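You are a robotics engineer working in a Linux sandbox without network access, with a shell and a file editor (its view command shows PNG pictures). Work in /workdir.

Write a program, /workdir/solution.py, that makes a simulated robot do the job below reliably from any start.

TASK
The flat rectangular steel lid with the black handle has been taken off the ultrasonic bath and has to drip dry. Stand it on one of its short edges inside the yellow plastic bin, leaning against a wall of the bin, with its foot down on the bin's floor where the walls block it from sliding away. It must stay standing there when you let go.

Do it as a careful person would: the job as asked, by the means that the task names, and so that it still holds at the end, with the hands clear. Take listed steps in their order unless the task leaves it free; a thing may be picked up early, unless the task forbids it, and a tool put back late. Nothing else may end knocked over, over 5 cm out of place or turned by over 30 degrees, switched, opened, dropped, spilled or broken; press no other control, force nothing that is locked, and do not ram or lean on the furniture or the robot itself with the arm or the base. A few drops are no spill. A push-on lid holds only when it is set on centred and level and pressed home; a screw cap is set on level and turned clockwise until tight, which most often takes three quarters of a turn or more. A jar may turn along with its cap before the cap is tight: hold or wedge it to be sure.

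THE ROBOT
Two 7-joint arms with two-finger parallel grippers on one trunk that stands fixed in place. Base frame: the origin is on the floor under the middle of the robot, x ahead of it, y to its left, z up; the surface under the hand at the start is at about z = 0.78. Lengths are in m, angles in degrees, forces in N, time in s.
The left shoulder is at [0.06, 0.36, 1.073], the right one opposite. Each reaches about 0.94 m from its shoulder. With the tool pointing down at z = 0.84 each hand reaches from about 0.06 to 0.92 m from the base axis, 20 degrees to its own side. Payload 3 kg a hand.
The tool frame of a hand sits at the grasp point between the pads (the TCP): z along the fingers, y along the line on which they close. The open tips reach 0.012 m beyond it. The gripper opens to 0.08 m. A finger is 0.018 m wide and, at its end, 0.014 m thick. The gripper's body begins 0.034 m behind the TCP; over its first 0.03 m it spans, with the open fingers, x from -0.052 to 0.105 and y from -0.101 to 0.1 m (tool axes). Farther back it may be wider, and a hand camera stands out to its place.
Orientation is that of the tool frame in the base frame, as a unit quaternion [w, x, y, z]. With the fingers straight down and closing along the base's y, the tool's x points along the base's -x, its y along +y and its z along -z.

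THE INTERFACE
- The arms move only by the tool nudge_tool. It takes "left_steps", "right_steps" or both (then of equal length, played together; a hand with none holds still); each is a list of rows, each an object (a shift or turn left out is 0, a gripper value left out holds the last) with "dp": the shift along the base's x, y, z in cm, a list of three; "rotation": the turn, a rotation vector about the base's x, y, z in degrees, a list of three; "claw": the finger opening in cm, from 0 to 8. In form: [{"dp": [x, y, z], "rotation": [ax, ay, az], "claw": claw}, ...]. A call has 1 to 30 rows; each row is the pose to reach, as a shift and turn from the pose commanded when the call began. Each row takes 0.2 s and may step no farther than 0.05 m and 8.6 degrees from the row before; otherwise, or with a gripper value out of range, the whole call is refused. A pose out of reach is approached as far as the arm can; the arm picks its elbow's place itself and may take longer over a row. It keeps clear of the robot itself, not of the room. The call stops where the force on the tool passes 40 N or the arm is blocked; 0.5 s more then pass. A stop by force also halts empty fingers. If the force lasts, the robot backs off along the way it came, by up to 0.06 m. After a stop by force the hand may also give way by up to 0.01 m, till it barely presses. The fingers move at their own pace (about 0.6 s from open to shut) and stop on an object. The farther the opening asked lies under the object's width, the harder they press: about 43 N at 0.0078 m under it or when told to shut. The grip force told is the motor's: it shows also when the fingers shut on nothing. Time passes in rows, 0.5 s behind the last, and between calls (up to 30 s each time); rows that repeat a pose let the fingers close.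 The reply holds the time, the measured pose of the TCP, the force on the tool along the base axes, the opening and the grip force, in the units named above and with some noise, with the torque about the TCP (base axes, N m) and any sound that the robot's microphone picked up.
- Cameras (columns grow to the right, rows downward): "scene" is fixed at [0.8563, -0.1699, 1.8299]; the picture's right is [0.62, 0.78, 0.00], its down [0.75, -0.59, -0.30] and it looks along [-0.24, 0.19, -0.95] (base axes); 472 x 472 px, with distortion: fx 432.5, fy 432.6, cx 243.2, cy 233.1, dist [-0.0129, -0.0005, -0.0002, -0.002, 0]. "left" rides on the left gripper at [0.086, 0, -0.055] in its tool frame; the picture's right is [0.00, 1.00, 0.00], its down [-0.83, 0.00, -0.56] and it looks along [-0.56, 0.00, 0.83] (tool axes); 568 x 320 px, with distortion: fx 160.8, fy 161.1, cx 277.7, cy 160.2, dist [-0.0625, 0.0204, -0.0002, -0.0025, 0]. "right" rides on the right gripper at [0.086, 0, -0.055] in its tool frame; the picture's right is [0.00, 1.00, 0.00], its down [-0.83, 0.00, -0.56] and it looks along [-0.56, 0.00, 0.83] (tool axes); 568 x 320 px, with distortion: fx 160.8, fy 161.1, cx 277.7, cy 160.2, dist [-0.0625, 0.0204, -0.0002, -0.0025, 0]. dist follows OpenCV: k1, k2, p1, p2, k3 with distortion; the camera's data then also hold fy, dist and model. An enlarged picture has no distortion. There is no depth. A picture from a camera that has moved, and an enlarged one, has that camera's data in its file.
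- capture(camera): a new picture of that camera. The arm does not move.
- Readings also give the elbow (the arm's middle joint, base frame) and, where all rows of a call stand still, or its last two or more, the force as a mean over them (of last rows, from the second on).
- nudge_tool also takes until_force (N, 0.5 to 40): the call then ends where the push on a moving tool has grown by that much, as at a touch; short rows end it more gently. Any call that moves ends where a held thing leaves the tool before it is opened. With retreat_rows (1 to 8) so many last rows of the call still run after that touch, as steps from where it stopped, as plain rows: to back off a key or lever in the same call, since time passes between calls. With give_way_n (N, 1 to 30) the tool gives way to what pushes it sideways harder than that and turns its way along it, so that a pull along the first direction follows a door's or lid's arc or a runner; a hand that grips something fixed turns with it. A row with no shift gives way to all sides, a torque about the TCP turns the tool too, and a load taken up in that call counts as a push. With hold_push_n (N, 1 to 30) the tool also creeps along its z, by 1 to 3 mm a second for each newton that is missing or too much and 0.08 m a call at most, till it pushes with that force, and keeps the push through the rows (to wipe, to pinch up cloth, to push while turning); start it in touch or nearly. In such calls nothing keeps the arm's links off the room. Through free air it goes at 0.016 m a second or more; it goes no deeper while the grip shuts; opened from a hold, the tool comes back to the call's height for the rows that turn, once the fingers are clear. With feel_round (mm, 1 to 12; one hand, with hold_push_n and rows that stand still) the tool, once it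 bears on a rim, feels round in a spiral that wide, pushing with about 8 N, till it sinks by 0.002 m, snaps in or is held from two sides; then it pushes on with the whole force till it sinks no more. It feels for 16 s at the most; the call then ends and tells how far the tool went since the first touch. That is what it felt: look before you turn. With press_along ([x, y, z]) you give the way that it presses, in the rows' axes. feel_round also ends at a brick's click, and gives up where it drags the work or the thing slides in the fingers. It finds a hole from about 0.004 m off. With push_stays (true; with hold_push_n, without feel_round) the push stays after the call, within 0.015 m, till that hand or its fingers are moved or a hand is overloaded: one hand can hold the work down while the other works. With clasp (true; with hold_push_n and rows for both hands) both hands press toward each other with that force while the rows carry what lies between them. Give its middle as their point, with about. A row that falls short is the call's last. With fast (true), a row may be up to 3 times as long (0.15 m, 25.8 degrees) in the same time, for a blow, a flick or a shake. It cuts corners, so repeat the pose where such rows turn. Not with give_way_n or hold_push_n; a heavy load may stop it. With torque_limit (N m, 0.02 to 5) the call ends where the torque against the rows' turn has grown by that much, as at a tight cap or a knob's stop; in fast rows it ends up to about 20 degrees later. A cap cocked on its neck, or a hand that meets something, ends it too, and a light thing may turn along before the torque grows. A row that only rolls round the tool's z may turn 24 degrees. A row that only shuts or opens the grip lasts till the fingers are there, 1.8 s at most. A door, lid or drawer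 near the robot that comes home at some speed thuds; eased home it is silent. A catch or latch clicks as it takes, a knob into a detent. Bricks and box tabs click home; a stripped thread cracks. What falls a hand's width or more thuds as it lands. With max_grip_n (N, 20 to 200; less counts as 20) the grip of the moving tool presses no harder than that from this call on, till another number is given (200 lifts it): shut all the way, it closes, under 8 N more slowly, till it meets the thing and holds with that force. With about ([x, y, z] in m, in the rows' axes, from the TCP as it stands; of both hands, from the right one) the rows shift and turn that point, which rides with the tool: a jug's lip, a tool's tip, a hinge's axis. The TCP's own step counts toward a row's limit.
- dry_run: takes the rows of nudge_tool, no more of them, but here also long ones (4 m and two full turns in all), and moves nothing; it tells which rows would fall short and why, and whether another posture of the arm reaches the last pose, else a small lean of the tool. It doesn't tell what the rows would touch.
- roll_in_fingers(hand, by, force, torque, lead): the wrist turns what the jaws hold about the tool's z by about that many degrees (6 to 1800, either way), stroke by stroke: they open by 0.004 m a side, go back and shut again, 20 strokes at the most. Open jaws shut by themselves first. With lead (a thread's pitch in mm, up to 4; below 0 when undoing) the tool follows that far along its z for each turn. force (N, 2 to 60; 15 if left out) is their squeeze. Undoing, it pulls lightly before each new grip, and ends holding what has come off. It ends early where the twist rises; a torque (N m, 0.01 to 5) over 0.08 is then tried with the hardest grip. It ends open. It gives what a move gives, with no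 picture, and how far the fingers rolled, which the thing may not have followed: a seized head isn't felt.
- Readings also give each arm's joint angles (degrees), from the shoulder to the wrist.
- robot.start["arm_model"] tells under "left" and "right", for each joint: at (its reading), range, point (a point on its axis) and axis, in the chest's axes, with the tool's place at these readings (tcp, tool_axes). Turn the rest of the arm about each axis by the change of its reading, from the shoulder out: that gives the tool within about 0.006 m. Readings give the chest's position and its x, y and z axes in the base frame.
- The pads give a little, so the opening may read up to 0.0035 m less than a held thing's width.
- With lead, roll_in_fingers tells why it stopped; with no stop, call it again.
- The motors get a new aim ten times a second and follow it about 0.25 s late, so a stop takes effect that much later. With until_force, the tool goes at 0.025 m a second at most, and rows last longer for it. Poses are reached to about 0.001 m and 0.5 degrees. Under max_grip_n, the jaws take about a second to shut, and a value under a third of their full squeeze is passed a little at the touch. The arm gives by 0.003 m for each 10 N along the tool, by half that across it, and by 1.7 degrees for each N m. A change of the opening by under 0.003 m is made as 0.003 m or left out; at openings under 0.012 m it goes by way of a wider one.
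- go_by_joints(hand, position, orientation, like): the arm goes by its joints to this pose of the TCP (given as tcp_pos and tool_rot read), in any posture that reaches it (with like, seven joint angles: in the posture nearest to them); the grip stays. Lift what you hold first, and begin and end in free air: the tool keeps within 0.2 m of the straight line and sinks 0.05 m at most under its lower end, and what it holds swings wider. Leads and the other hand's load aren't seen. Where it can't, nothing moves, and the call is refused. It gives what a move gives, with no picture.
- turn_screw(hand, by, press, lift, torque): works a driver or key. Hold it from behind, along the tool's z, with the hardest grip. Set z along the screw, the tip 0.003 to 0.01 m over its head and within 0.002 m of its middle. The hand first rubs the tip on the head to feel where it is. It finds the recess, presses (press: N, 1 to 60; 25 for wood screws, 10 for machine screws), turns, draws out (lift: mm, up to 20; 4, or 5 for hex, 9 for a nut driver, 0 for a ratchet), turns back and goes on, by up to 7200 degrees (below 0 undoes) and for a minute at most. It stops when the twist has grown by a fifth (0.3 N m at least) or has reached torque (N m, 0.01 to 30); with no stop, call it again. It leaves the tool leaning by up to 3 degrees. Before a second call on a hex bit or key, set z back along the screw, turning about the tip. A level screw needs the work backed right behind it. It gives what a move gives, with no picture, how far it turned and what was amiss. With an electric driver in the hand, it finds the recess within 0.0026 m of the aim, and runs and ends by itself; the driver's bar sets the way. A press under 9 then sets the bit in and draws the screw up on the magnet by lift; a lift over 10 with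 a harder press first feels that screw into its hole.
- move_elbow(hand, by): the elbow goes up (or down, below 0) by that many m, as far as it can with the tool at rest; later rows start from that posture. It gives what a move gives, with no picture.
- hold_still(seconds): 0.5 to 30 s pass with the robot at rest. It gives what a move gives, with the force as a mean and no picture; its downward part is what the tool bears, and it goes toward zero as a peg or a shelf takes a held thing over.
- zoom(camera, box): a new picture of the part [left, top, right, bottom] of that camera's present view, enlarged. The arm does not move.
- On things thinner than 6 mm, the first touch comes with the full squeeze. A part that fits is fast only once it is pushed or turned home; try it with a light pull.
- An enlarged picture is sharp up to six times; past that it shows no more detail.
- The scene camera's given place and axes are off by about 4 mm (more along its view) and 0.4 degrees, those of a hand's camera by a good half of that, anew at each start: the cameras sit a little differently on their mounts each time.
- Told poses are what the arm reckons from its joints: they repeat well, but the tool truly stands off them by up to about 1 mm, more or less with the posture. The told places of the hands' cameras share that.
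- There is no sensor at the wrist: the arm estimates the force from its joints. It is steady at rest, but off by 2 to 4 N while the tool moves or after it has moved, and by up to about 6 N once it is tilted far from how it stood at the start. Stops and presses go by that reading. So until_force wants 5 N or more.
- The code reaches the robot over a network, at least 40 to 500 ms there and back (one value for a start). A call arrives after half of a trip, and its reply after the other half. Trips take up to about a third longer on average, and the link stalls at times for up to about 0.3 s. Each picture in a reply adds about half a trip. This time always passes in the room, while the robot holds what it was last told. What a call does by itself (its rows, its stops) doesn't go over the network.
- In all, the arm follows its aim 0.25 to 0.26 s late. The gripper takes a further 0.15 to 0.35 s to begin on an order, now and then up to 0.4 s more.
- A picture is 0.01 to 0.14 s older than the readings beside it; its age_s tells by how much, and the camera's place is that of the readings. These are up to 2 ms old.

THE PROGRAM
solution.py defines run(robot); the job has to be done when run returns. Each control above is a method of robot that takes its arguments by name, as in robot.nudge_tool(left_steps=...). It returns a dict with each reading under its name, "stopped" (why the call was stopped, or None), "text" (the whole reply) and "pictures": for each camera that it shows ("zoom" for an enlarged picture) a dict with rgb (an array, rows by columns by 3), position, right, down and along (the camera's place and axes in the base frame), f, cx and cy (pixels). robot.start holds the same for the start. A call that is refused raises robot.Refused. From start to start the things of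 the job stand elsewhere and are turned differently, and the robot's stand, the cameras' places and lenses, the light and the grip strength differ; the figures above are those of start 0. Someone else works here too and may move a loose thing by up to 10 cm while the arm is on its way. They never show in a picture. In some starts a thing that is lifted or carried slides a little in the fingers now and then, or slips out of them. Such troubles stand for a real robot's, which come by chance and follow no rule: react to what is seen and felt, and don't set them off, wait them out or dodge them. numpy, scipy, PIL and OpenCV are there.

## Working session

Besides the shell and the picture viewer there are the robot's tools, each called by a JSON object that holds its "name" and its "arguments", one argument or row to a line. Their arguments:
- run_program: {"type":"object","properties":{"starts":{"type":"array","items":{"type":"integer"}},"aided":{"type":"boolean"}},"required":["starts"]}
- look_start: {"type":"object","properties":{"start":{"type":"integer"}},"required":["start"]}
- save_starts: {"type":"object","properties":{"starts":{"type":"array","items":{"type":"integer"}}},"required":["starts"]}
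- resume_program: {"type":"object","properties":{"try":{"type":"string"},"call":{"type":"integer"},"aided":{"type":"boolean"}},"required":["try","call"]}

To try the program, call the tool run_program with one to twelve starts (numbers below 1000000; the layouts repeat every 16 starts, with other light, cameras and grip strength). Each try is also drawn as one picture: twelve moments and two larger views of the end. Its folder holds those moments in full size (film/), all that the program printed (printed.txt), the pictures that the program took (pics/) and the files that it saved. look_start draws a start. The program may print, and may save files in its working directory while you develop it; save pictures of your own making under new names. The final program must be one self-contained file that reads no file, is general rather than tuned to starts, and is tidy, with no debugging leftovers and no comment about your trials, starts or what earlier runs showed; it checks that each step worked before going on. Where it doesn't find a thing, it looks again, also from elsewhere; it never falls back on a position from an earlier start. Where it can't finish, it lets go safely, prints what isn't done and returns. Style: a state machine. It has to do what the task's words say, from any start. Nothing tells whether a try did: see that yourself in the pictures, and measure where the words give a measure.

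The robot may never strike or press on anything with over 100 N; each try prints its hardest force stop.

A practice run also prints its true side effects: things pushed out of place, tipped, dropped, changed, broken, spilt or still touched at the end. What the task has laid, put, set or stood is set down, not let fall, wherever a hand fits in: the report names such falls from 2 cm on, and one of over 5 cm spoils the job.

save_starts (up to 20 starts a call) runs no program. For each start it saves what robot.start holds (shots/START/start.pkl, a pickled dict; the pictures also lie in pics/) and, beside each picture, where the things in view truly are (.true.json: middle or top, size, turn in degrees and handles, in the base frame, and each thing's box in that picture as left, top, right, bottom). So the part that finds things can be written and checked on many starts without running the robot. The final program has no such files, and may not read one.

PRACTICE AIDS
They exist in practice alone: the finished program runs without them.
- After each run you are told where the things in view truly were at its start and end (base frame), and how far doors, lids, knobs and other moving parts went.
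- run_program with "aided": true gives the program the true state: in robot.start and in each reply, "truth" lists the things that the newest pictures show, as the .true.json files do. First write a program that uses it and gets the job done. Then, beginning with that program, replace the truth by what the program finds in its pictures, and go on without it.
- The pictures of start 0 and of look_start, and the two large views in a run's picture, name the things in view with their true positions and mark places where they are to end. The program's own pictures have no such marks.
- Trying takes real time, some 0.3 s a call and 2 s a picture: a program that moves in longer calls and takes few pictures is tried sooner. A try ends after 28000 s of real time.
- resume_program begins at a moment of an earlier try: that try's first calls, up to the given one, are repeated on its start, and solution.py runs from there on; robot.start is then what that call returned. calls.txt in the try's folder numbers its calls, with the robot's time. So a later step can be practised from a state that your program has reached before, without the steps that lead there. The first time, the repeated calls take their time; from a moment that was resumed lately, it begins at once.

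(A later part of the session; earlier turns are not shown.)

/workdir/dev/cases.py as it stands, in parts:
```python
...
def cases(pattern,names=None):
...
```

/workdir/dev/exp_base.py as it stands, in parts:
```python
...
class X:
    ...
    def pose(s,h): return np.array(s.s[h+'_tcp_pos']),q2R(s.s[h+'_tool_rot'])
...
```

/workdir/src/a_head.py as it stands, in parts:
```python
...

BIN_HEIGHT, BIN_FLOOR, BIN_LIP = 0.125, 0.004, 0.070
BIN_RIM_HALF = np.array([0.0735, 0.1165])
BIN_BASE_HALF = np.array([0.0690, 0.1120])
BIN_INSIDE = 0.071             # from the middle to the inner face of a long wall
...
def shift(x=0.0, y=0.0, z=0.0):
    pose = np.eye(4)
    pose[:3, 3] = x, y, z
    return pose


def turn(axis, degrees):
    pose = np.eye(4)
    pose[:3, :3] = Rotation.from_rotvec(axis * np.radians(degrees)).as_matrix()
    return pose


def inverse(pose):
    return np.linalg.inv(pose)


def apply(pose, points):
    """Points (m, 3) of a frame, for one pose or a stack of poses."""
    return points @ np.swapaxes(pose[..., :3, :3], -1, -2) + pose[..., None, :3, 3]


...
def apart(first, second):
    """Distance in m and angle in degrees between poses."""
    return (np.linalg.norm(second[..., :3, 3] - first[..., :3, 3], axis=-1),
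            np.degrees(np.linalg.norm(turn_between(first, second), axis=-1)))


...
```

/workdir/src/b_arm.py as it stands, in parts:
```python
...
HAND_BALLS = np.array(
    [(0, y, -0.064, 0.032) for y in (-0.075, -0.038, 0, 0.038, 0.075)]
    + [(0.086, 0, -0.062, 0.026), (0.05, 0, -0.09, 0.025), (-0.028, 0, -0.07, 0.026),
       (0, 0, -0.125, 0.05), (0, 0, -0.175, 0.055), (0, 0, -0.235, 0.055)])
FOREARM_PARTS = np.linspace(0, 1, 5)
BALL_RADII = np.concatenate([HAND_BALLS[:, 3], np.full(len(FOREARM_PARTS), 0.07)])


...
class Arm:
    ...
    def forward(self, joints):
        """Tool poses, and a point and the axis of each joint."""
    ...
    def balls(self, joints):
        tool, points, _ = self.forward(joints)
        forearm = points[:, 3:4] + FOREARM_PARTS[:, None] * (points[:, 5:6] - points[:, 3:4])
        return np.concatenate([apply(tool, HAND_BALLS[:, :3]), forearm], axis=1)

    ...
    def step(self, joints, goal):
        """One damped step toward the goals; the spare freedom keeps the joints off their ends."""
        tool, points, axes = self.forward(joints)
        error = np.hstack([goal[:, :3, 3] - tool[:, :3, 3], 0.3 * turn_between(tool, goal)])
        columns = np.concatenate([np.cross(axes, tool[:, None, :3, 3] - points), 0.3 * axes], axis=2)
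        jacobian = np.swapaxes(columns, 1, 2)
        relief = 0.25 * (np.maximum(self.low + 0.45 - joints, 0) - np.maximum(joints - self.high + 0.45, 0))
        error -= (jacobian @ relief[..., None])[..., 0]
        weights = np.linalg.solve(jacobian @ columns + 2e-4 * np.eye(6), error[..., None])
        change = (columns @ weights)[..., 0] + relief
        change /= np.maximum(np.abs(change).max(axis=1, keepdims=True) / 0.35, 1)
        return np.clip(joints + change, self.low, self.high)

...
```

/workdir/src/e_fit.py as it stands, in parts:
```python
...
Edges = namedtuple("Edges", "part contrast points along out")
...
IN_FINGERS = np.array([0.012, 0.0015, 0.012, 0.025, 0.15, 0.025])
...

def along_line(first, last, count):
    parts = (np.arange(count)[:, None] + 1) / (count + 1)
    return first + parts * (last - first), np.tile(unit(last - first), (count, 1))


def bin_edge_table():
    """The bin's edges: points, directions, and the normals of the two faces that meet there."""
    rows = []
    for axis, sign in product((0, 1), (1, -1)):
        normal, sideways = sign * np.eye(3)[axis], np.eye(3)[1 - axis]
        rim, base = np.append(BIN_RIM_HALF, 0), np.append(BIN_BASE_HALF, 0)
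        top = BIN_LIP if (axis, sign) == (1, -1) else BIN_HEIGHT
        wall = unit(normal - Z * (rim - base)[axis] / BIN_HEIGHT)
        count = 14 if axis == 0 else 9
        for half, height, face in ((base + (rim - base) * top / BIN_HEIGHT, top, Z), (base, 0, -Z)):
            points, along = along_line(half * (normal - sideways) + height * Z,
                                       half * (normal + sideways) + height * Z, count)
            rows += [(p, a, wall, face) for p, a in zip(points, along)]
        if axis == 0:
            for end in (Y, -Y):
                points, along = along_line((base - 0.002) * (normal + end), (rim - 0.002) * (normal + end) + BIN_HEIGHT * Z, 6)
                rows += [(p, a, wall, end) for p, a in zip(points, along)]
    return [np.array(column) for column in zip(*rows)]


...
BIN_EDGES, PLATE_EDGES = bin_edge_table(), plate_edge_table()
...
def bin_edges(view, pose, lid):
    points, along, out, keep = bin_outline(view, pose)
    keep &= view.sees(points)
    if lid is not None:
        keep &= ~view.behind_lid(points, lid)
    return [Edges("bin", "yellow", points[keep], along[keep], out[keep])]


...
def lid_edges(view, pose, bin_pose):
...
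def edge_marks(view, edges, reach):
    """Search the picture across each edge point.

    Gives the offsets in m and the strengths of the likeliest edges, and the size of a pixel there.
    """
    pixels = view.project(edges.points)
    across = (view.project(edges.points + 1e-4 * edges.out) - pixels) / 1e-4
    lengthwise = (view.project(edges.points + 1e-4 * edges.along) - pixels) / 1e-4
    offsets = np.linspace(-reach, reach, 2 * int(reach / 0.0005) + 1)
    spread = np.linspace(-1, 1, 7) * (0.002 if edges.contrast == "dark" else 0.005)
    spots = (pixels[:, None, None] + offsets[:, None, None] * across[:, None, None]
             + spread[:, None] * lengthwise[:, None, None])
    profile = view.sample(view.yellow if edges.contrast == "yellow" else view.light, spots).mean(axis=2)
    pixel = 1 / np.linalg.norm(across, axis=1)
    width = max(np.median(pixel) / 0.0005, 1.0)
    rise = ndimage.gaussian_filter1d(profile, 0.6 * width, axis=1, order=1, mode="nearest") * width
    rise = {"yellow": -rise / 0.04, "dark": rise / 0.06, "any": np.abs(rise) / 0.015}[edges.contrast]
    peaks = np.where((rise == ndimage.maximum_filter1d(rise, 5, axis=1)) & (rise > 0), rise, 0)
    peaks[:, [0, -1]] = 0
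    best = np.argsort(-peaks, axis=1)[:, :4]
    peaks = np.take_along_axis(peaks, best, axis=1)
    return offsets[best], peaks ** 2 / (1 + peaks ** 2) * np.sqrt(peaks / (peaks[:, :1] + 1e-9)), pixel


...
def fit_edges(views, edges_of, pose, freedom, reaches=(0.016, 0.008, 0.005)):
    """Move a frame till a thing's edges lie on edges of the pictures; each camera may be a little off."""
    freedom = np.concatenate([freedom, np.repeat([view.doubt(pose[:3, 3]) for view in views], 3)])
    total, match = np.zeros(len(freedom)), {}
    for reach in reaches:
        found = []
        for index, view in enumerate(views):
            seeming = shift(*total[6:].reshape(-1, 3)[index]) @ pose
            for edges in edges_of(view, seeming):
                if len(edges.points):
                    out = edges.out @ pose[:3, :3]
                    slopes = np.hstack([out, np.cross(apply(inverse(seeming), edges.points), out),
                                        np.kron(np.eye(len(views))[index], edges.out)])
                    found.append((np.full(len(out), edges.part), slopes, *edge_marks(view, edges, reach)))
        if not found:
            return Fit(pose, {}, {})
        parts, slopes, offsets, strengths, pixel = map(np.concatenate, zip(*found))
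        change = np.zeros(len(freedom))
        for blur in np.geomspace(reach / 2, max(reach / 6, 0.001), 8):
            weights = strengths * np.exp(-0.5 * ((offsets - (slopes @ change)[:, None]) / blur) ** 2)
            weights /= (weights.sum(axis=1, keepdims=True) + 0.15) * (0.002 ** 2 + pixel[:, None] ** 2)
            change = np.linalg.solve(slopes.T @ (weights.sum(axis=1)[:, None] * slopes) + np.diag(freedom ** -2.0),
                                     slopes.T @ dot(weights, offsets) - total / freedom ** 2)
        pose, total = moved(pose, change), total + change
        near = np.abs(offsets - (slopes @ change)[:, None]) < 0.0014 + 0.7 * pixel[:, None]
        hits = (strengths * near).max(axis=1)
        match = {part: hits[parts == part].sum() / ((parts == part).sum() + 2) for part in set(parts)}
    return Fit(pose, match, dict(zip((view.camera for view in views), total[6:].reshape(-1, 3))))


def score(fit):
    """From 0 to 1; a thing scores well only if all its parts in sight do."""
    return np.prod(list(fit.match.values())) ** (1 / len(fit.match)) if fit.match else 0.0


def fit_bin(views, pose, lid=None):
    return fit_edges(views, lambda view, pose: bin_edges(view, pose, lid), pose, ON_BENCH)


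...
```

```bash
cd /workdir && python3 - <<'E'
p='src/e_fit.py'; s=open(p).read()
s=s.replace("along_line((base - 0.002) * (normal + end), (rim - 0.002) * (normal + end) + BIN_HEIGHT * Z, 6)","along_line(base * (normal + end), rim * (normal + end) + BIN_HEIGHT * Z, 6)")
s=s.replace('''    return [Edges("bin", "yellow", points[keep], along[keep], out[keep])]''','''    sides = np.abs(BIN_EDGES[1][:, 1]) > 0.5
    return [Edges(part, "yellow", points[keep], along[keep], out[keep])
            for part, keep in (("sides", keep & sides), ("ends", keep & ~sides))]''')
s=s.replace('''    rise = {"yellow": -rise / 0.04, "dark": rise / 0.06, "any": np.abs(rise) / 0.015}[edges.contrast]''','''    rise = {"yellow": -rise, "dark": rise, "any": np.abs(rise)}[edges.contrast] / FAINT[edges.contrast]''')
s=s.replace('''

def along_line''','''
# The change from pixel to pixel at which an edge counts half.
FAINT = {"yellow": 0.025, "dark": 0.04, "any": 0.01}


def along_line''')
s=s.replace("< 0.0014 + 0.7 * pixel","< TOL + 0.7 * pixel")
s=s.replace("match = {part: hits[parts == part].sum() / ((parts == part).sum() + 2) for part in set(parts)}","match = {part: (hits[parts == part].sum() + 1) / ((parts == part).sum() + 2) * len(hits) / (len(hits) + 4)\n                 for part in set(parts)}")
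s=s.replace("# The change from pixel","TOL = 0.0018\n# The change from pixel")
open(p,'w').write(s)
p='src/a_head.py'; s=open(p).read()
s=s.replace("0.125, 0.004, 0.070","0.125, 0.004, 0.069").replace("[0.0735, 0.1165]","[0.0738, 0.1172]").replace("[0.0690, 0.1120]","[0.0688, 0.1120]")
open(p,'w').write(s)
p='src/b_arm.py'; s=open(p).read()
s=s.replace('''FOREARM_PARTS = np.linspace(0, 1, 5)
BALL_RADII = np.concatenate([HAND_BALLS[:, 3], np.full(len(FOREARM_PARTS), 0.07)])
''','''# Balls on the forearm: how far from the elbow to the wrist, how far along the axis of the nearer one, radius.
FOREARM_BALLS = np.array([(0, 0.06, 0.058), (0, -0.06, 0.058), (0.25, 0, 0.075), (0.5, 0, 0.075), (0.75, 0, 0.075),
                          (1, 0.06, 0.065), (1, -0.06, 0.065)])
BALL_RADII = np.concatenate([HAND_BALLS[:, 3], FOREARM_BALLS[:, 2]])
''')
s=s.replace('''        tool, points, _ = self.forward(joints)
        forearm = points[:, 3:4] + FOREARM_PARTS[:, None] * (points[:, 5:6] - points[:, 3:4])
''','''        tool, points, axes = self.forward(joints)
        part, aside = FOREARM_BALLS[:, :1], FOREARM_BALLS[:, 1:2]
        forearm = (1 - part) * (points[:, 3:4] + aside * axes[:, 3:4]) + part * (points[:, 5:6] + aside * axes[:, 5:6])
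''')
open(p,'w').write(s)
E
cat > dev/t_score.py <<'E'
import sys; sys.path.insert(0,'/workdir/dev')
from cases import *
import t_vis
np.set_printoptions(precision=2)
SET=eval(sys.argv[2]); R=[{} for _ in SET]; seen={}
rng=np.random.default_rng(0)
for c in cases(sys.argv[1]):
    if not c['zoom']: continue
    k=c['run'],c['name']; seen[k]=seen.get(k,0)+1
    if seen[k]>7: continue
    V=c['V'](); a=c['args']; name=c['name']
    T=c['T']['parts bin' if name=='fit_bin' else 'bath lid']
    flat=shift(*T['centre'][:2],.78 if name=='fit_bin' else .783)@turn(Z,T['yaw'])
    if name=='fit_lying_lid' and min(apart(flat,a[0])[0],1)>0.015: continue
    P=[]
    for _ in range(3):
        r=rng.uniform(.025,.1); th=rng.choice([0,np.pi/2,np.pi,rng.uniform(0,7)]); P.append(flat@shift(r*np.cos(th),r*np.sin(th))@turn(Z,rng.choice([0,rng.uniform(-15,15)])))
    for (fa,tol),r in zip(SET,R):
        FAINT.update(zip(('yellow','dark','any'),fa)); t_vis.TOL=tol
        if name=='fit_held_lid':
            f=fit_edges(V,lambda v,p:lid_edges(v,p@inverse(a[1]),a[2]),c['pose']@a[1],IN_FINGERS); f=f._replace(pose=f.pose@inverse(a[1]))
        else: f=globals()[name](V,*a) if name!='fit_bin' else fit_bin(V,flat,a[1])
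        r.setdefault(name+' pos',[]).append(score(f))
        r.setdefault(name+' err',[]).append(1000*np.linalg.norm(apply(f.pose,np.array([[0,0,.0625 if name=='fit_bin' else .0125]]))[0]-T['centre']))
        if name in('fit_bin','fit_lying_lid'):
            for p in P:
                f=globals()[name](V,p,a[1])
                if apart(f.pose,flat)[0]>0.01: r.setdefault(name+' neg',[]).append(score(f))
for s,r in zip(SET,R):
    print(s)
    for k in sorted(r):
        if k.startswith('fit_lid '): continue
        print('   ',k,len(r[k]),np.percentile(r[k],[0,5,50] if 'pos' in k else [50,95,100]))
E
time python3 dev/t_score.py '011_*' '[((.025,.04,.01),.0018),((.04,.06,.015),.0018),((.015,.025,.006),.0018),((.025,.04,.01),.001)]'
```

```text
((0.025, 0.04, 0.01), 0.0018)
    fit_bin err 28 [2.1  2.86 3.01]
    fit_bin neg 76 [0.22 0.49 0.67]
    fit_bin pos 28 [0.65 0.66 0.81]
    fit_held_lid err 52 [3.4  6.59 7.46]
    fit_held_lid pos 52 [0.61 0.64 0.81]
    fit_lying_lid err 42 [2.45 4.71 5.77]
    fit_lying_lid neg 113 [0.32 0.5  0.79]
    fit_lying_lid pos 42 [0.71 0.8  0.85]
((0.04, 0.06, 0.015), 0.0018)
    fit_bin err 28 [2.08 2.82 3.03]
    fit_bin neg 71 [0.18 0.37 0.61]
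    fit_bin pos 28 [0.57 0.57 0.75]
    fit_held_lid err 52 [3.42 6.39 7.53]
    fit_held_lid pos 52 [0.58 0.6  0.78]
    fit_lying_lid err 42 [2.51 4.74 5.91]
    fit_lying_lid neg 112 [0.27 0.58 0.76]
    fit_lying_lid pos 42 [0.68 0.77 0.82]
((0.015, 0.025, 0.006), 0.0018)
    fit_bin err 28 [2.15 2.8  3.04]
    fit_bin neg 78 [0.29 0.55 0.71]
    fit_bin pos 28 [0.7  0.71 0.85]
    fit_held_lid err 52 [3.43 6.26 7.27]
    fit_held_lid pos 52 [0.58 0.67 0.83]
    fit_lying_lid err 42 [2.49 4.73 5.85]
    fit_lying_lid neg 113 [0.38 0.55 0.76]
    fit_lying_lid pos 42 [0.75 0.82 0.87]
((0.025, 0.04, 0.01), 0.001)
    fit_bin err 28 [2.1  2.86 3.01]
    fit_bin neg 76 [0.19 0.44 0.64]
    fit_bin pos 28 [0.6  0.61 0.75]
    fit_held_lid err 52 [3.4  6.59 7.46]
    fit_held_lid pos 52 [0.51 0.54 0.74]
    fit_lying_lid err 42 [2.45 4.71 5.77]
    fit_lying_lid neg 113 [0.27 0.44 0.73]
    fit_lying_lid pos 42 [0.67 0.72 0.8 ]
real	1m53.053s
user	1m52.787s
sys	0m0.344s
```

```bash
cd /workdir; wc -l src/*.py dev/*.py; cat src/a_head.py src/b_arm.py
```

```text
  101 src/a_head.py
  100 src/b_arm.py
  231 src/c_plan.py
  123 src/d_view.py
  352 src/e_fit.py
  120 src/f_robot.py
  278 src/g_job.py
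   81 dev/aided1.py
   53 dev/aided2.py
   25 dev/cases.py
    9 dev/common.py
   28 dev/draw.py
   39 dev/exp_base.py
   65 dev/harness.py
   15 dev/lib.py
   12 dev/replay.py
   10 dev/slip.py
   16 dev/t_bias.py
   22 dev/t_log.py
   28 dev/t_model.py
   18 dev/t_plan.py
   33 dev/t_score.py
   25 dev/t_vis.py
 1784 total
"""Stand the bath lid on a short edge in the yellow bin.

The lid is wider than the bin, so its foot goes along one long wall and its back rests on the
opposite one.  One hand lifts it by the handle and hands it to the other, which pinches its top
edge and so stays outside the bin while it sets the lid down.

Frames.  Lid: origin in the middle of the plate, x along its length toward the end that will be
on top, z toward the handle.  Bin: origin under its middle, x across it, y toward its back wall.
"""
from collections import namedtuple
from itertools import product

import cv2
import numpy as np
from scipy import ndimage
from scipy.spatial.transform import Rotation

HANDS = ("left", "right")
OTHER = {"left": "right", "right": "left"}

BENCH_Z = 0.78
LOW_THINGS_Z = 0.91            # the bin and the loose things on the bench stay under this height
LOW_DEPTH = 0.34               # farther back than this from the bench's front edge stand tall machines

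LID_HALF = np.array([0.131, 0.084, 0.003])
LID_BEVEL = 0.0005
BAR_HEIGHT, BAR_HALF, BAR_RADIUS, BAR_BEND = 0.024, 0.041, 0.004, 0.010

BIN_HEIGHT, BIN_FLOOR, BIN_LIP = 0.125, 0.004, 0.069
BIN_RIM_HALF = np.array([0.0738, 0.1172])
BIN_BASE_HALF = np.array([0.0688, 0.1120])
BIN_INSIDE = 0.071             # from the middle to the inner face of a long wall

X, Y, Z = np.eye(3)


# ---------------------------------------------------------------- poses

def unit(vectors):
    return vectors / np.maximum(np.linalg.norm(vectors, axis=-1, keepdims=True), 1e-9)


def dot(first, second):
    return np.sum(first * second, axis=-1)


def shift(x=0.0, y=0.0, z=0.0):
    pose = np.eye(4)
    pose[:3, 3] = x, y, z
    return pose


def turn(axis, degrees):
    pose = np.eye(4)
    pose[:3, :3] = Rotation.from_rotvec(axis * np.radians(degrees)).as_matrix()
    return pose


def inverse(pose):
    return np.linalg.inv(pose)


def apply(pose, points):
    """Points (m, 3) of a frame, for one pose or a stack of poses."""
    return points @ np.swapaxes(pose[..., :3, :3], -1, -2) + pose[..., None, :3, 3]


def turn_between(first, second):
    """Rotation vectors, in base axes, that take the first orientations to the second."""
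    change = second[..., :3, :3] @ np.swapaxes(first[..., :3, :3], -1, -2)
    return Rotation.from_matrix(change.reshape(-1, 3, 3)).as_rotvec().reshape(change.shape[:-1])


def apart(first, second):
    """Distance in m and angle in degrees between poses."""
    return (np.linalg.norm(second[..., :3, 3] - first[..., :3, 3], axis=-1),
            np.degrees(np.linalg.norm(turn_between(first, second), axis=-1)))


def blend(first, second, part):
    """The poses that lie this part of the way along straight moves."""
    first, second = np.broadcast_arrays(first, second)
    step = Rotation.from_rotvec(part * turn_between(first, second).reshape(-1, 3)).as_matrix()
    pose = first + part * (second - first)
    pose[..., :3, :3] = step.reshape(pose.shape[:-2] + (3, 3)) @ first[..., :3, :3]
    return pose


def heading(pose):
    return np.degrees(np.arctan2(pose[1, 0], pose[0, 0]))


def slope(lid):
    return np.degrees(np.arcsin(np.clip(lid[2, 0], -1, 1)))


def box_distance(points, half):
    """Signed distance from points to a box about the origin."""
    out = np.abs(points) - half
    return np.linalg.norm(np.maximum(out, 0), axis=-1) + np.minimum(out.max(axis=-1), 0)


# ---------------------------------------------------------------- arms

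# Balls (x, y, z, radius) in the tool frame that cover the gripper's body, its camera and the wrist.
HAND_BALLS = np.array(
    [(0, y, -0.064, 0.032) for y in (-0.075, -0.038, 0, 0.038, 0.075)]
    + [(0.086, 0, -0.062, 0.026), (0.05, 0, -0.09, 0.025), (-0.028, 0, -0.07, 0.026),
       (0, 0, -0.125, 0.05), (0, 0, -0.175, 0.055), (0, 0, -0.235, 0.055)])
# Balls on the forearm: how far from the elbow to the wrist, how far along the axis of the nearer one, radius.
FOREARM_BALLS = np.array([(0, 0.06, 0.058), (0, -0.06, 0.058), (0.25, 0, 0.075), (0.5, 0, 0.075), (0.75, 0, 0.075),
                          (1, 0.06, 0.065), (1, -0.06, 0.065)])
BALL_RADII = np.concatenate([HAND_BALLS[:, 3], FOREARM_BALLS[:, 2]])


def finger_balls(opening):
    return np.array([(0, side * (opening / 2 + out), z, radius) for side in (1, -1)
                     for out, z, radius in ((0.007, 0.004, 0.012), (0.011, -0.012, 0.013), (0.016, -0.028, 0.016))])


Track = namedtuple("Track", "joints cost balls")


class Arm:
    """Kinematics of one arm, for many postures at once."""

    def __init__(self, start, hand):
        model = start["arm_model"][hand]
        axes, origin = np.array(start["chest axes"]), np.array(start["chest position"])
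        self.at = np.radians(model["at"])
        self.low, self.high = np.radians(model["range"]).T
        self.points = np.array(model["point"]) @ axes + origin
        self.axes = np.array(model["axis"]) @ axes
        self.axes /= np.linalg.norm(self.axes, axis=1, keepdims=True)
        self.crosses = np.cross(np.eye(3), self.axes[:, None])
        self.tool = shift(*(np.array(model["tcp"]) @ axes + origin))
        self.tool[:3, :3] = Rotation.from_matrix((np.array(model["tool_axes"]) @ axes).T).as_matrix()
        self.shoulder = self.points[0]
        self.last_joint = apply(inverse(self.tool), self.points[6:])[0]
        self.wrist_offset = np.linalg.norm(self.points[6] - self.points[5])
        self.span = (np.linalg.norm(self.points[3] - self.points[1])
                     + np.linalg.norm(self.points[5] - self.points[3]))

    def forward(self, joints):
        """Tool poses, and a point and the axis of each joint."""
        pose = np.tile(np.eye(4), (len(joints), 1, 1))
        link = pose.copy()
        points, axes = [], []
        for point, axis, cross, angle in zip(self.points, self.axes, self.crosses, (joints - self.at).T):
            points.append(pose[:, :3, :3] @ point + pose[:, :3, 3])
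            axes.append(pose[:, :3, :3] @ axis)
            angle = angle[:, None, None]
            link[:, :3, :3] = np.eye(3) + np.sin(angle) * cross + (1 - np.cos(angle)) * (cross @ cross)
            link[:, :3, 3] = point - link[:, :3, :3] @ point
            pose = pose @ link
        return pose @ self.tool, np.stack(points, 1), np.stack(axes, 1)

    def balls(self, joints):
        tool, points, axes = self.forward(joints)
        part, aside = FOREARM_BALLS[:, :1], FOREARM_BALLS[:, 1:2]
        forearm = (1 - part) * (points[:, 3:4] + aside * axes[:, 3:4]) + part * (points[:, 5:6] + aside * axes[:, 5:6])
        return np.concatenate([apply(tool, HAND_BALLS[:, :3]), forearm], axis=1)

    def may_reach(self, tools):
        """A quick test: could the wrist lie near enough to the shoulder?"""
        joint = apply(tools, self.last_joint[None])[:, 0] - self.shoulder
        along = np.abs(np.sum(joint * tools[:, :3, 2], axis=1))
        across = np.sqrt(np.sum(joint ** 2, axis=1) - along ** 2) - self.wrist_offset
        return np.hypot(along, across) < self.span

    def step(self, joints, goal):
        """One damped step toward the goals; the spare freedom keeps the joints off their ends."""
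        tool, points, axes = self.forward(joints)
        error = np.hstack([goal[:, :3, 3] - tool[:, :3, 3], 0.3 * turn_between(tool, goal)])
        columns = np.concatenate([np.cross(axes, tool[:, None, :3, 3] - points), 0.3 * axes], axis=2)
        jacobian = np.swapaxes(columns, 1, 2)
        relief = 0.25 * (np.maximum(self.low + 0.45 - joints, 0) - np.maximum(joints - self.high + 0.45, 0))
        error -= (jacobian @ relief[..., None])[..., 0]
        weights = np.linalg.solve(jacobian @ columns + 2e-4 * np.eye(6), error[..., None])
        change = (columns @ weights)[..., 0] + relief
        change /= np.maximum(np.abs(change).max(axis=1, keepdims=True) / 0.35, 1)
        return np.clip(joints + change, self.low, self.high)

    def follow(self, joints, goal, parts=6):
        """Follow straight tool moves.  The cost grows near the ends of the joints and of the reach."""
        joints = np.broadcast_to(joints, (len(goal), 7))
        first = self.forward(joints)[0]
        cost, balls = np.zeros(len(goal)), []
        for part in np.arange(1, parts + 1) / parts:
            aim = blend(first, goal, part)
            for _ in range(4):
                joints = self.step(joints, aim)
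            tool, points, _ = self.forward(joints)
            distance, angle = apart(tool, aim)
            room = np.degrees(np.minimum(joints - self.low, self.high - joints).min(axis=1))
            slack = self.span - np.linalg.norm(points[:, 5] - self.shoulder, axis=1)
            strain = np.maximum(1 - room / 20, 0) ** 2 + np.maximum(1 - slack / 0.03, 0) ** 2
            cost = np.maximum(cost, np.where((distance > 0.003) | (angle > 1.5), np.inf, 3 * strain))
            balls.append(self.balls(joints))
        return Track(joints, cost, np.stack(balls, 1))
```

```bash
cd /workdir; cat src/c_plan.py
```

```text
# ---------------------------------------------------------------- planning

TOOL_DOWN = turn(Y, 180)
PARKED = {"left": shift(0.50, 0.38, 1.19) @ TOOL_DOWN, "right": shift(0.50, -0.28, 1.17) @ TOOL_DOWN}
STAND_OFF = shift(z=-0.07)     # tool poses begin and end this far back along the fingers
CARRY_Z = 0.925                # the lid's lowest edge while it is carried
END_FOR_END = turn(Z, 180)

LID_POINTS = np.array([(x, y, -1) for x in np.linspace(-1, 1, 7) for y in (-1, 0, 1)]) * LID_HALF

# tool: the tool's pose in the lid's frame
Grip = namedtuple("Grip", "tool cost")
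# giver lifts by the handle; at the meeting pose of the lid the taker pinches; side: the wall to lean on
Plan = namedtuple("Plan", "giver lid grip meeting pinch side cost")


def handle_grips():
    """Grips on the handle's bar, leaning along it (pitch) or across it (roll) for more reach."""
    return [Grip(shift(z=BAR_HEIGHT - 0.002) @ turn(X, roll) @ turn(Y, pitch) @ turn(Z, spin) @ TOOL_DOWN,
                 0.8 * (pitch / 30) ** 2 + 3 * (roll / 20) ** 2)
            for pitch, roll, spin in product((0, 12, -12, 24, -24, 34, -34), (0, 10, -10, 20, -20), (0, 180))]


def edge_pinches():
    """Pinches of the plate at a top corner, from any direction, or in the middle of the top edge."""
    depth = 0.019
    places = [(0, 0)] + [(corner, corner * angle) for corner in (1, -1) for angle in range(0, 91, 15)]
    return [Grip(shift(LID_HALF[0] - depth, corner * (LID_HALF[1] - depth)) @ turn(Z, angle) @ turn(Y, -90)
                 @ turn(Z, spin), 0.2 * abs(corner))
            for (corner, angle), spin in product(places, (90, -90))]


def lid_on_foot(frame, across, height, degrees):
    """The lid rising along the frame's x from a foot edge at this place."""
    return frame @ shift(across, 0, height) @ turn(Y, -degrees) @ shift(LID_HALF[0], 0, LID_HALF[2])


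REST_FOOT = 0.004 - BIN_INSIDE
REST_SLOPE = np.degrees(np.arctan2(BIN_HEIGHT - BIN_FLOOR, BIN_INSIDE - REST_FOOT))


def leaning_way(bin_pose, side):
    """The lid's poses over the bin, low in it, and set down: its foot at the far wall, its back just off the rim."""
    frame = bin_pose @ turn(Z, side)
    return np.array([lid_on_foot(frame, REST_FOOT + 0.025, CARRY_Z - BENCH_Z, REST_SLOPE - 3),
                     lid_on_foot(frame, REST_FOOT + 0.016, BIN_FLOOR + 0.010, REST_SLOPE + 5),
                     lid_on_foot(frame, REST_FOOT + 0.001, BIN_FLOOR, REST_SLOPE + 2)])


def laid_flat(lid):
    return shift(*lid[:2, 3], BENCH_Z + LID_HALF[2]) @ turn(Z, heading(lid))


def raised(lid):
    return shift(z=max(CARRY_Z - apply(lid, LID_POINTS)[:, 2].min(), 0.0)) @ lid


def bin_gap(points, bin_pose):
    local = apply(inverse(bin_pose), points) - BIN_HEIGHT / 2 * Z
    return box_distance(local, np.append(BIN_RIM_HALF, BIN_HEIGHT / 2))


def lifted(lid, bin_pose):
    """The lid raised from where it lies, and drawn off the bin if it could catch on the rim."""
    near = bin_gap(apply(lid, LID_POINTS), bin_pose).min() < 0.03
    return shift(*(0.02 * near * unit(lid[:2, 3] - bin_pose[:2, 3]))) @ raised(lid)


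def gap_cost(gap, least=0.004, ample=0.035):
    return np.where(gap < least, np.inf, 2 * np.maximum(1 - gap / ample, 0) ** 2)


def lid_gap(balls, lid):
    """Least gap between the balls (n, m, 3) of an arm and the lid with its handle."""
    local = apply(inverse(lid), balls)
    bar = box_distance(local - BAR_HEIGHT / 2 * Z, np.array([BAR_HALF, 0, BAR_HEIGHT / 2]) + BAR_RADIUS)
    return (np.minimum(box_distance(local, LID_HALF), bar) - BALL_RADII[:balls.shape[-2]]).min(axis=-1)


def arms_gap(first, second):
    """Least gap between the balls of two arms, over all their moments."""
    between = first.reshape(-1, len(BALL_RADII), 1, 1, 3) - second.reshape(-1, len(BALL_RADII), 3)
    return (np.linalg.norm(between, axis=-1) - BALL_RADII[:, None, None] - BALL_RADII).min()


class Planner:
    """Chooses grips and poses that the arms can follow without touching anything."""

    def __init__(self, arms, joints, bin_pose, bench):
        self.arms, self.joints, self.bin, self.bench = arms, joints, bin_pose, bench

    def room_gap(self, points, radii):
        """Least gap from balls (n, ..., m, 3) to the bench, the bin and the other things.

        The outlines of the other things are rough, so they make a way dear but never rule it out.
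        """
        gap = np.minimum(bin_gap(points, self.bin), points[..., 2] - BENCH_Z) - radii
        return np.minimum(gap, np.maximum(self.bench.gap(points) - radii, 0.008)).reshape(len(points), -1).min(axis=1)

    def swing_cost(self, first, last, holds):
        """What it costs that a carried lid comes near the tall things between these tool poses."""
        lids = np.array([blend(first, last, part) @ inverse(holds) for part in np.linspace(0.1, 1, 6)])
        return gap_cost(self.bench.distances(apply(lids, LID_POINTS))[1].min(axis=(0, 2)) + 0.004, ample=0.05)

    def travel(self, hand, joints, goals, parts=5, holds=None):
        """Follow one straight move after the other, counting strain, nearness and turning."""
        arm, cost, extra, balls = self.arms[hand], 0.0, 0.0, []
        for goal in goals:
            joints = np.broadcast_to(joints, (len(goal), 7))
            first = arm.forward(joints)[0]
            extra = extra + 0.002 * apart(first, goal)[1] + (0 if holds is None else self.swing_cost(first, goal, holds))
            joints, strain, swept = arm.follow(joints, goal, parts)
            cost = np.maximum(cost, strain + gap_cost(self.room_gap(swept, BALL_RADII)))
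            balls.append(swept)
        return Track(joints, cost + extra, np.concatenate(balls, axis=1))

    def meetings(self):
        """Poses of the lid at which it can change hands, and their costs: best is free bench beneath it."""
        places = np.array([(self.bench.edge + depth, y, BENCH_Z + 0.01)
                           for depth, y in product((0.08, 0.14), np.arange(-0.12, 0.29, 0.08))])
        room = np.minimum(bin_gap(places, self.bin), self.bench.distances(places)[0])
        costs = 1.5 * np.maximum(1 - room / 0.15, 0) ** 2 + np.abs(places[:, 1] - self.bin[1, 3])
        ways = list(product(np.argsort(costs)[:7], range(0, 360, 20)))
        return (np.array([raised(shift(*places[i]) @ turn(Z, yaw) @ turn(Y, -30)) for i, yaw in ways]),
                costs[[i for i, _ in ways]])

    def side_cost(self, side):
        """The lid should lean over free bench and not toward the machines behind it."""
        rest = leaning_way(self.bin, side)[-1]
        room = self.bench.distances(apply(rest, LID_POINTS[-3:]))[0].min()
        return 8 * max(np.cos(np.radians(heading(rest))) - 0.2, 0) + gap_cost(room + 0.02)

    def placing(self, hand, joints, pinches, sides):
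        """Carry the pinched lid into the bin, let go and draw back."""
        ways = {side: leaning_way(self.bin, side) for side in set(sides)}
        costs = {side: self.side_cost(side) for side in ways}
        tools = np.array([ways[side] for side in sides]) @ pinches[:, None]
        carry = self.travel(hand, joints, [tools[:, 0]], 8, pinches)
        lower = self.travel(hand, carry.joints, [tools[:, 1], tools[:, 2], tools[:, 2] @ STAND_OFF], 2)
        cost = np.maximum(carry.cost, lower.cost) + [costs[side] for side in sides]
        return Track(lower.joints, cost, np.concatenate([carry.balls, lower.balls], axis=1))

    def best_side(self, hand, pinch):
        cost = self.placing(hand, self.joints[hand], np.array([pinch, pinch]), (0, 180)).cost
        return (0, 180)[cost.argmin()] if np.isfinite(cost.min()) else None

    def pickings(self, hand, lid, keep=10):
        """The easiest ways to take the lid by its handle and lift it: (lid, grip, joints, cost)."""
        ways = list(product((lid, lid @ END_FOR_END), handle_grips()))
        tools = np.array([pose @ grip.tool for pose, grip in ways])
        lift = lifted(lid, self.bin) @ inverse(lid)
        track = self.travel(hand, self.joints[hand], [tools @ STAND_OFF, tools, lift @ tools], 4)
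        cost = track.cost + [grip.cost for _, grip in ways]
        cost[lid_gap(apply(tools, HAND_BALLS[:, :3]), np.array([pose for pose, _ in ways])) < 0.002] = np.inf
        return [(ways[i][0], ways[i][1].tool, track.joints[i], cost[i])
                for i in np.argsort(cost)[:keep] if np.isfinite(cost[i])]

    def usable_pinches(self):
        """Pinches and sides that leave the gripper clear of the lid and, at the end, of the room."""
        found = []
        for pinch, side in product(edge_pinches(), (0, 180)):
            balls = apply(pinch.tool, HAND_BALLS[:, :3])[None]
            if lid_gap(balls, np.eye(4))[0] > 0.0:
                placed = apply(leaning_way(self.bin, side)[-1], balls)
                if np.isfinite(gap_cost(self.room_gap(placed, HAND_BALLS[:, 3])))[0]:
                    found.append((pinch, side))
        return found

    def takings(self, hand, meetings):
        """For each meeting pose, ways to pinch the lid there and to set it in the bin, cheapest first."""
        ways = list(product(range(len(meetings)), self.usable_pinches()))
        where = np.array([index for index, _ in ways])
        pinches = np.array([pinch.tool for _, (pinch, _) in ways])
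        sides = np.array([side for _, (_, side) in ways])
        cost = np.array([pinch.cost for _, (pinch, _) in ways])
        tools = meetings[where] @ pinches
        rests = np.array([leaning_way(self.bin, side)[-1] for side in (0, 180)])[sides // 180] @ pinches
        arm = self.arms[hand]
        near = np.flatnonzero(arm.may_reach(tools) & arm.may_reach(rests) & (apart(tools, rests)[1] < 130))
        if not len(near):
            return {}
        come = self.travel(hand, self.joints[hand], [tools[near] @ STAND_OFF], 8)
        clear = np.min([lid_gap(balls, meetings[where[near]]) for balls in np.swapaxes(come.balls, 0, 1)], axis=0)
        close = self.travel(hand, come.joints, [tools[near]], 2)
        cost[near] += np.maximum(come.cost + gap_cost(clear, 0.02, 0.05), close.cost)
        good = np.isfinite(cost[near])
        if not good.any():
            return {}
        near, approach = near[good], np.concatenate([come.balls, close.balls], axis=1)[good]
        place = self.placing(hand, close.joints[good], pinches[near], sides[near])
        total = cost[near] + place.cost
        found = {}
        for i in np.argsort(total)[:np.isfinite(total).sum()]:
            found.setdefault(where[near[i]], []).append(
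                (pinches[near[i]], int(sides[near[i]]), approach[i], place.balls[i], total[i]))
        return found

    def hand_over(self, giver, holds):
        """The cheapest plan for a giver that has one of these holds: (lid, grip, joints, cost)."""
        meetings, meeting_costs = self.meetings()
        takings = self.takings(OTHER[giver], meetings) if holds else {}
        ways = list(product(holds, takings))
        if not ways:
            return None
        where = [index for _, index in ways]
        grips = np.array([grip for (_, grip, _, _), _ in ways])
        tools = meetings[where] @ grips
        bring = self.travel(giver, np.array([joints for (_, _, joints, _), _ in ways]), [tools], 8, grips)
        leave = self.travel(giver, bring.joints, [tools @ STAND_OFF, np.broadcast_to(PARKED[giver], tools.shape)], 4)
        costs = bring.cost + leave.cost / 2 + meeting_costs[where]
        options = sorted(((costs[i] + hold[3] + taking[4], i, n) for i, (hold, index) in enumerate(ways)
                          for n, taking in enumerate(takings[index][:6]) if np.isfinite(costs[i])))
        waiting = self.arms[OTHER[giver]].balls(self.joints[OTHER[giver]][None])
        best = None
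        for cost, i, n in options[:600]:
            if best and cost >= best.cost:
                break
            (lid, grip, _, _), index = ways[i]
            pinch, side, approach, placing, _ = takings[index][n]
            gap = min(arms_gap(bring.balls[i], waiting), arms_gap(approach, bring.balls[i, -1]),
                      arms_gap(leave.balls[i], approach[-1]), arms_gap(placing, leave.balls[i, -1]))
            cost += gap_cost(gap, 0.02, 0.07) + gap_cost(lid_gap(leave.balls[i, 4:], meetings[index]).min())
            if np.isfinite(cost) and (best is None or cost < best.cost):
                best = Plan(giver, lid, grip, meetings[index], pinch, side, float(cost))
        return best

    def whole_job(self, lid):
        plans = [self.hand_over(hand, self.pickings(hand, lid)) for hand in HANDS]
        return min(filter(None, plans), key=lambda plan: plan.cost, default=None)
```

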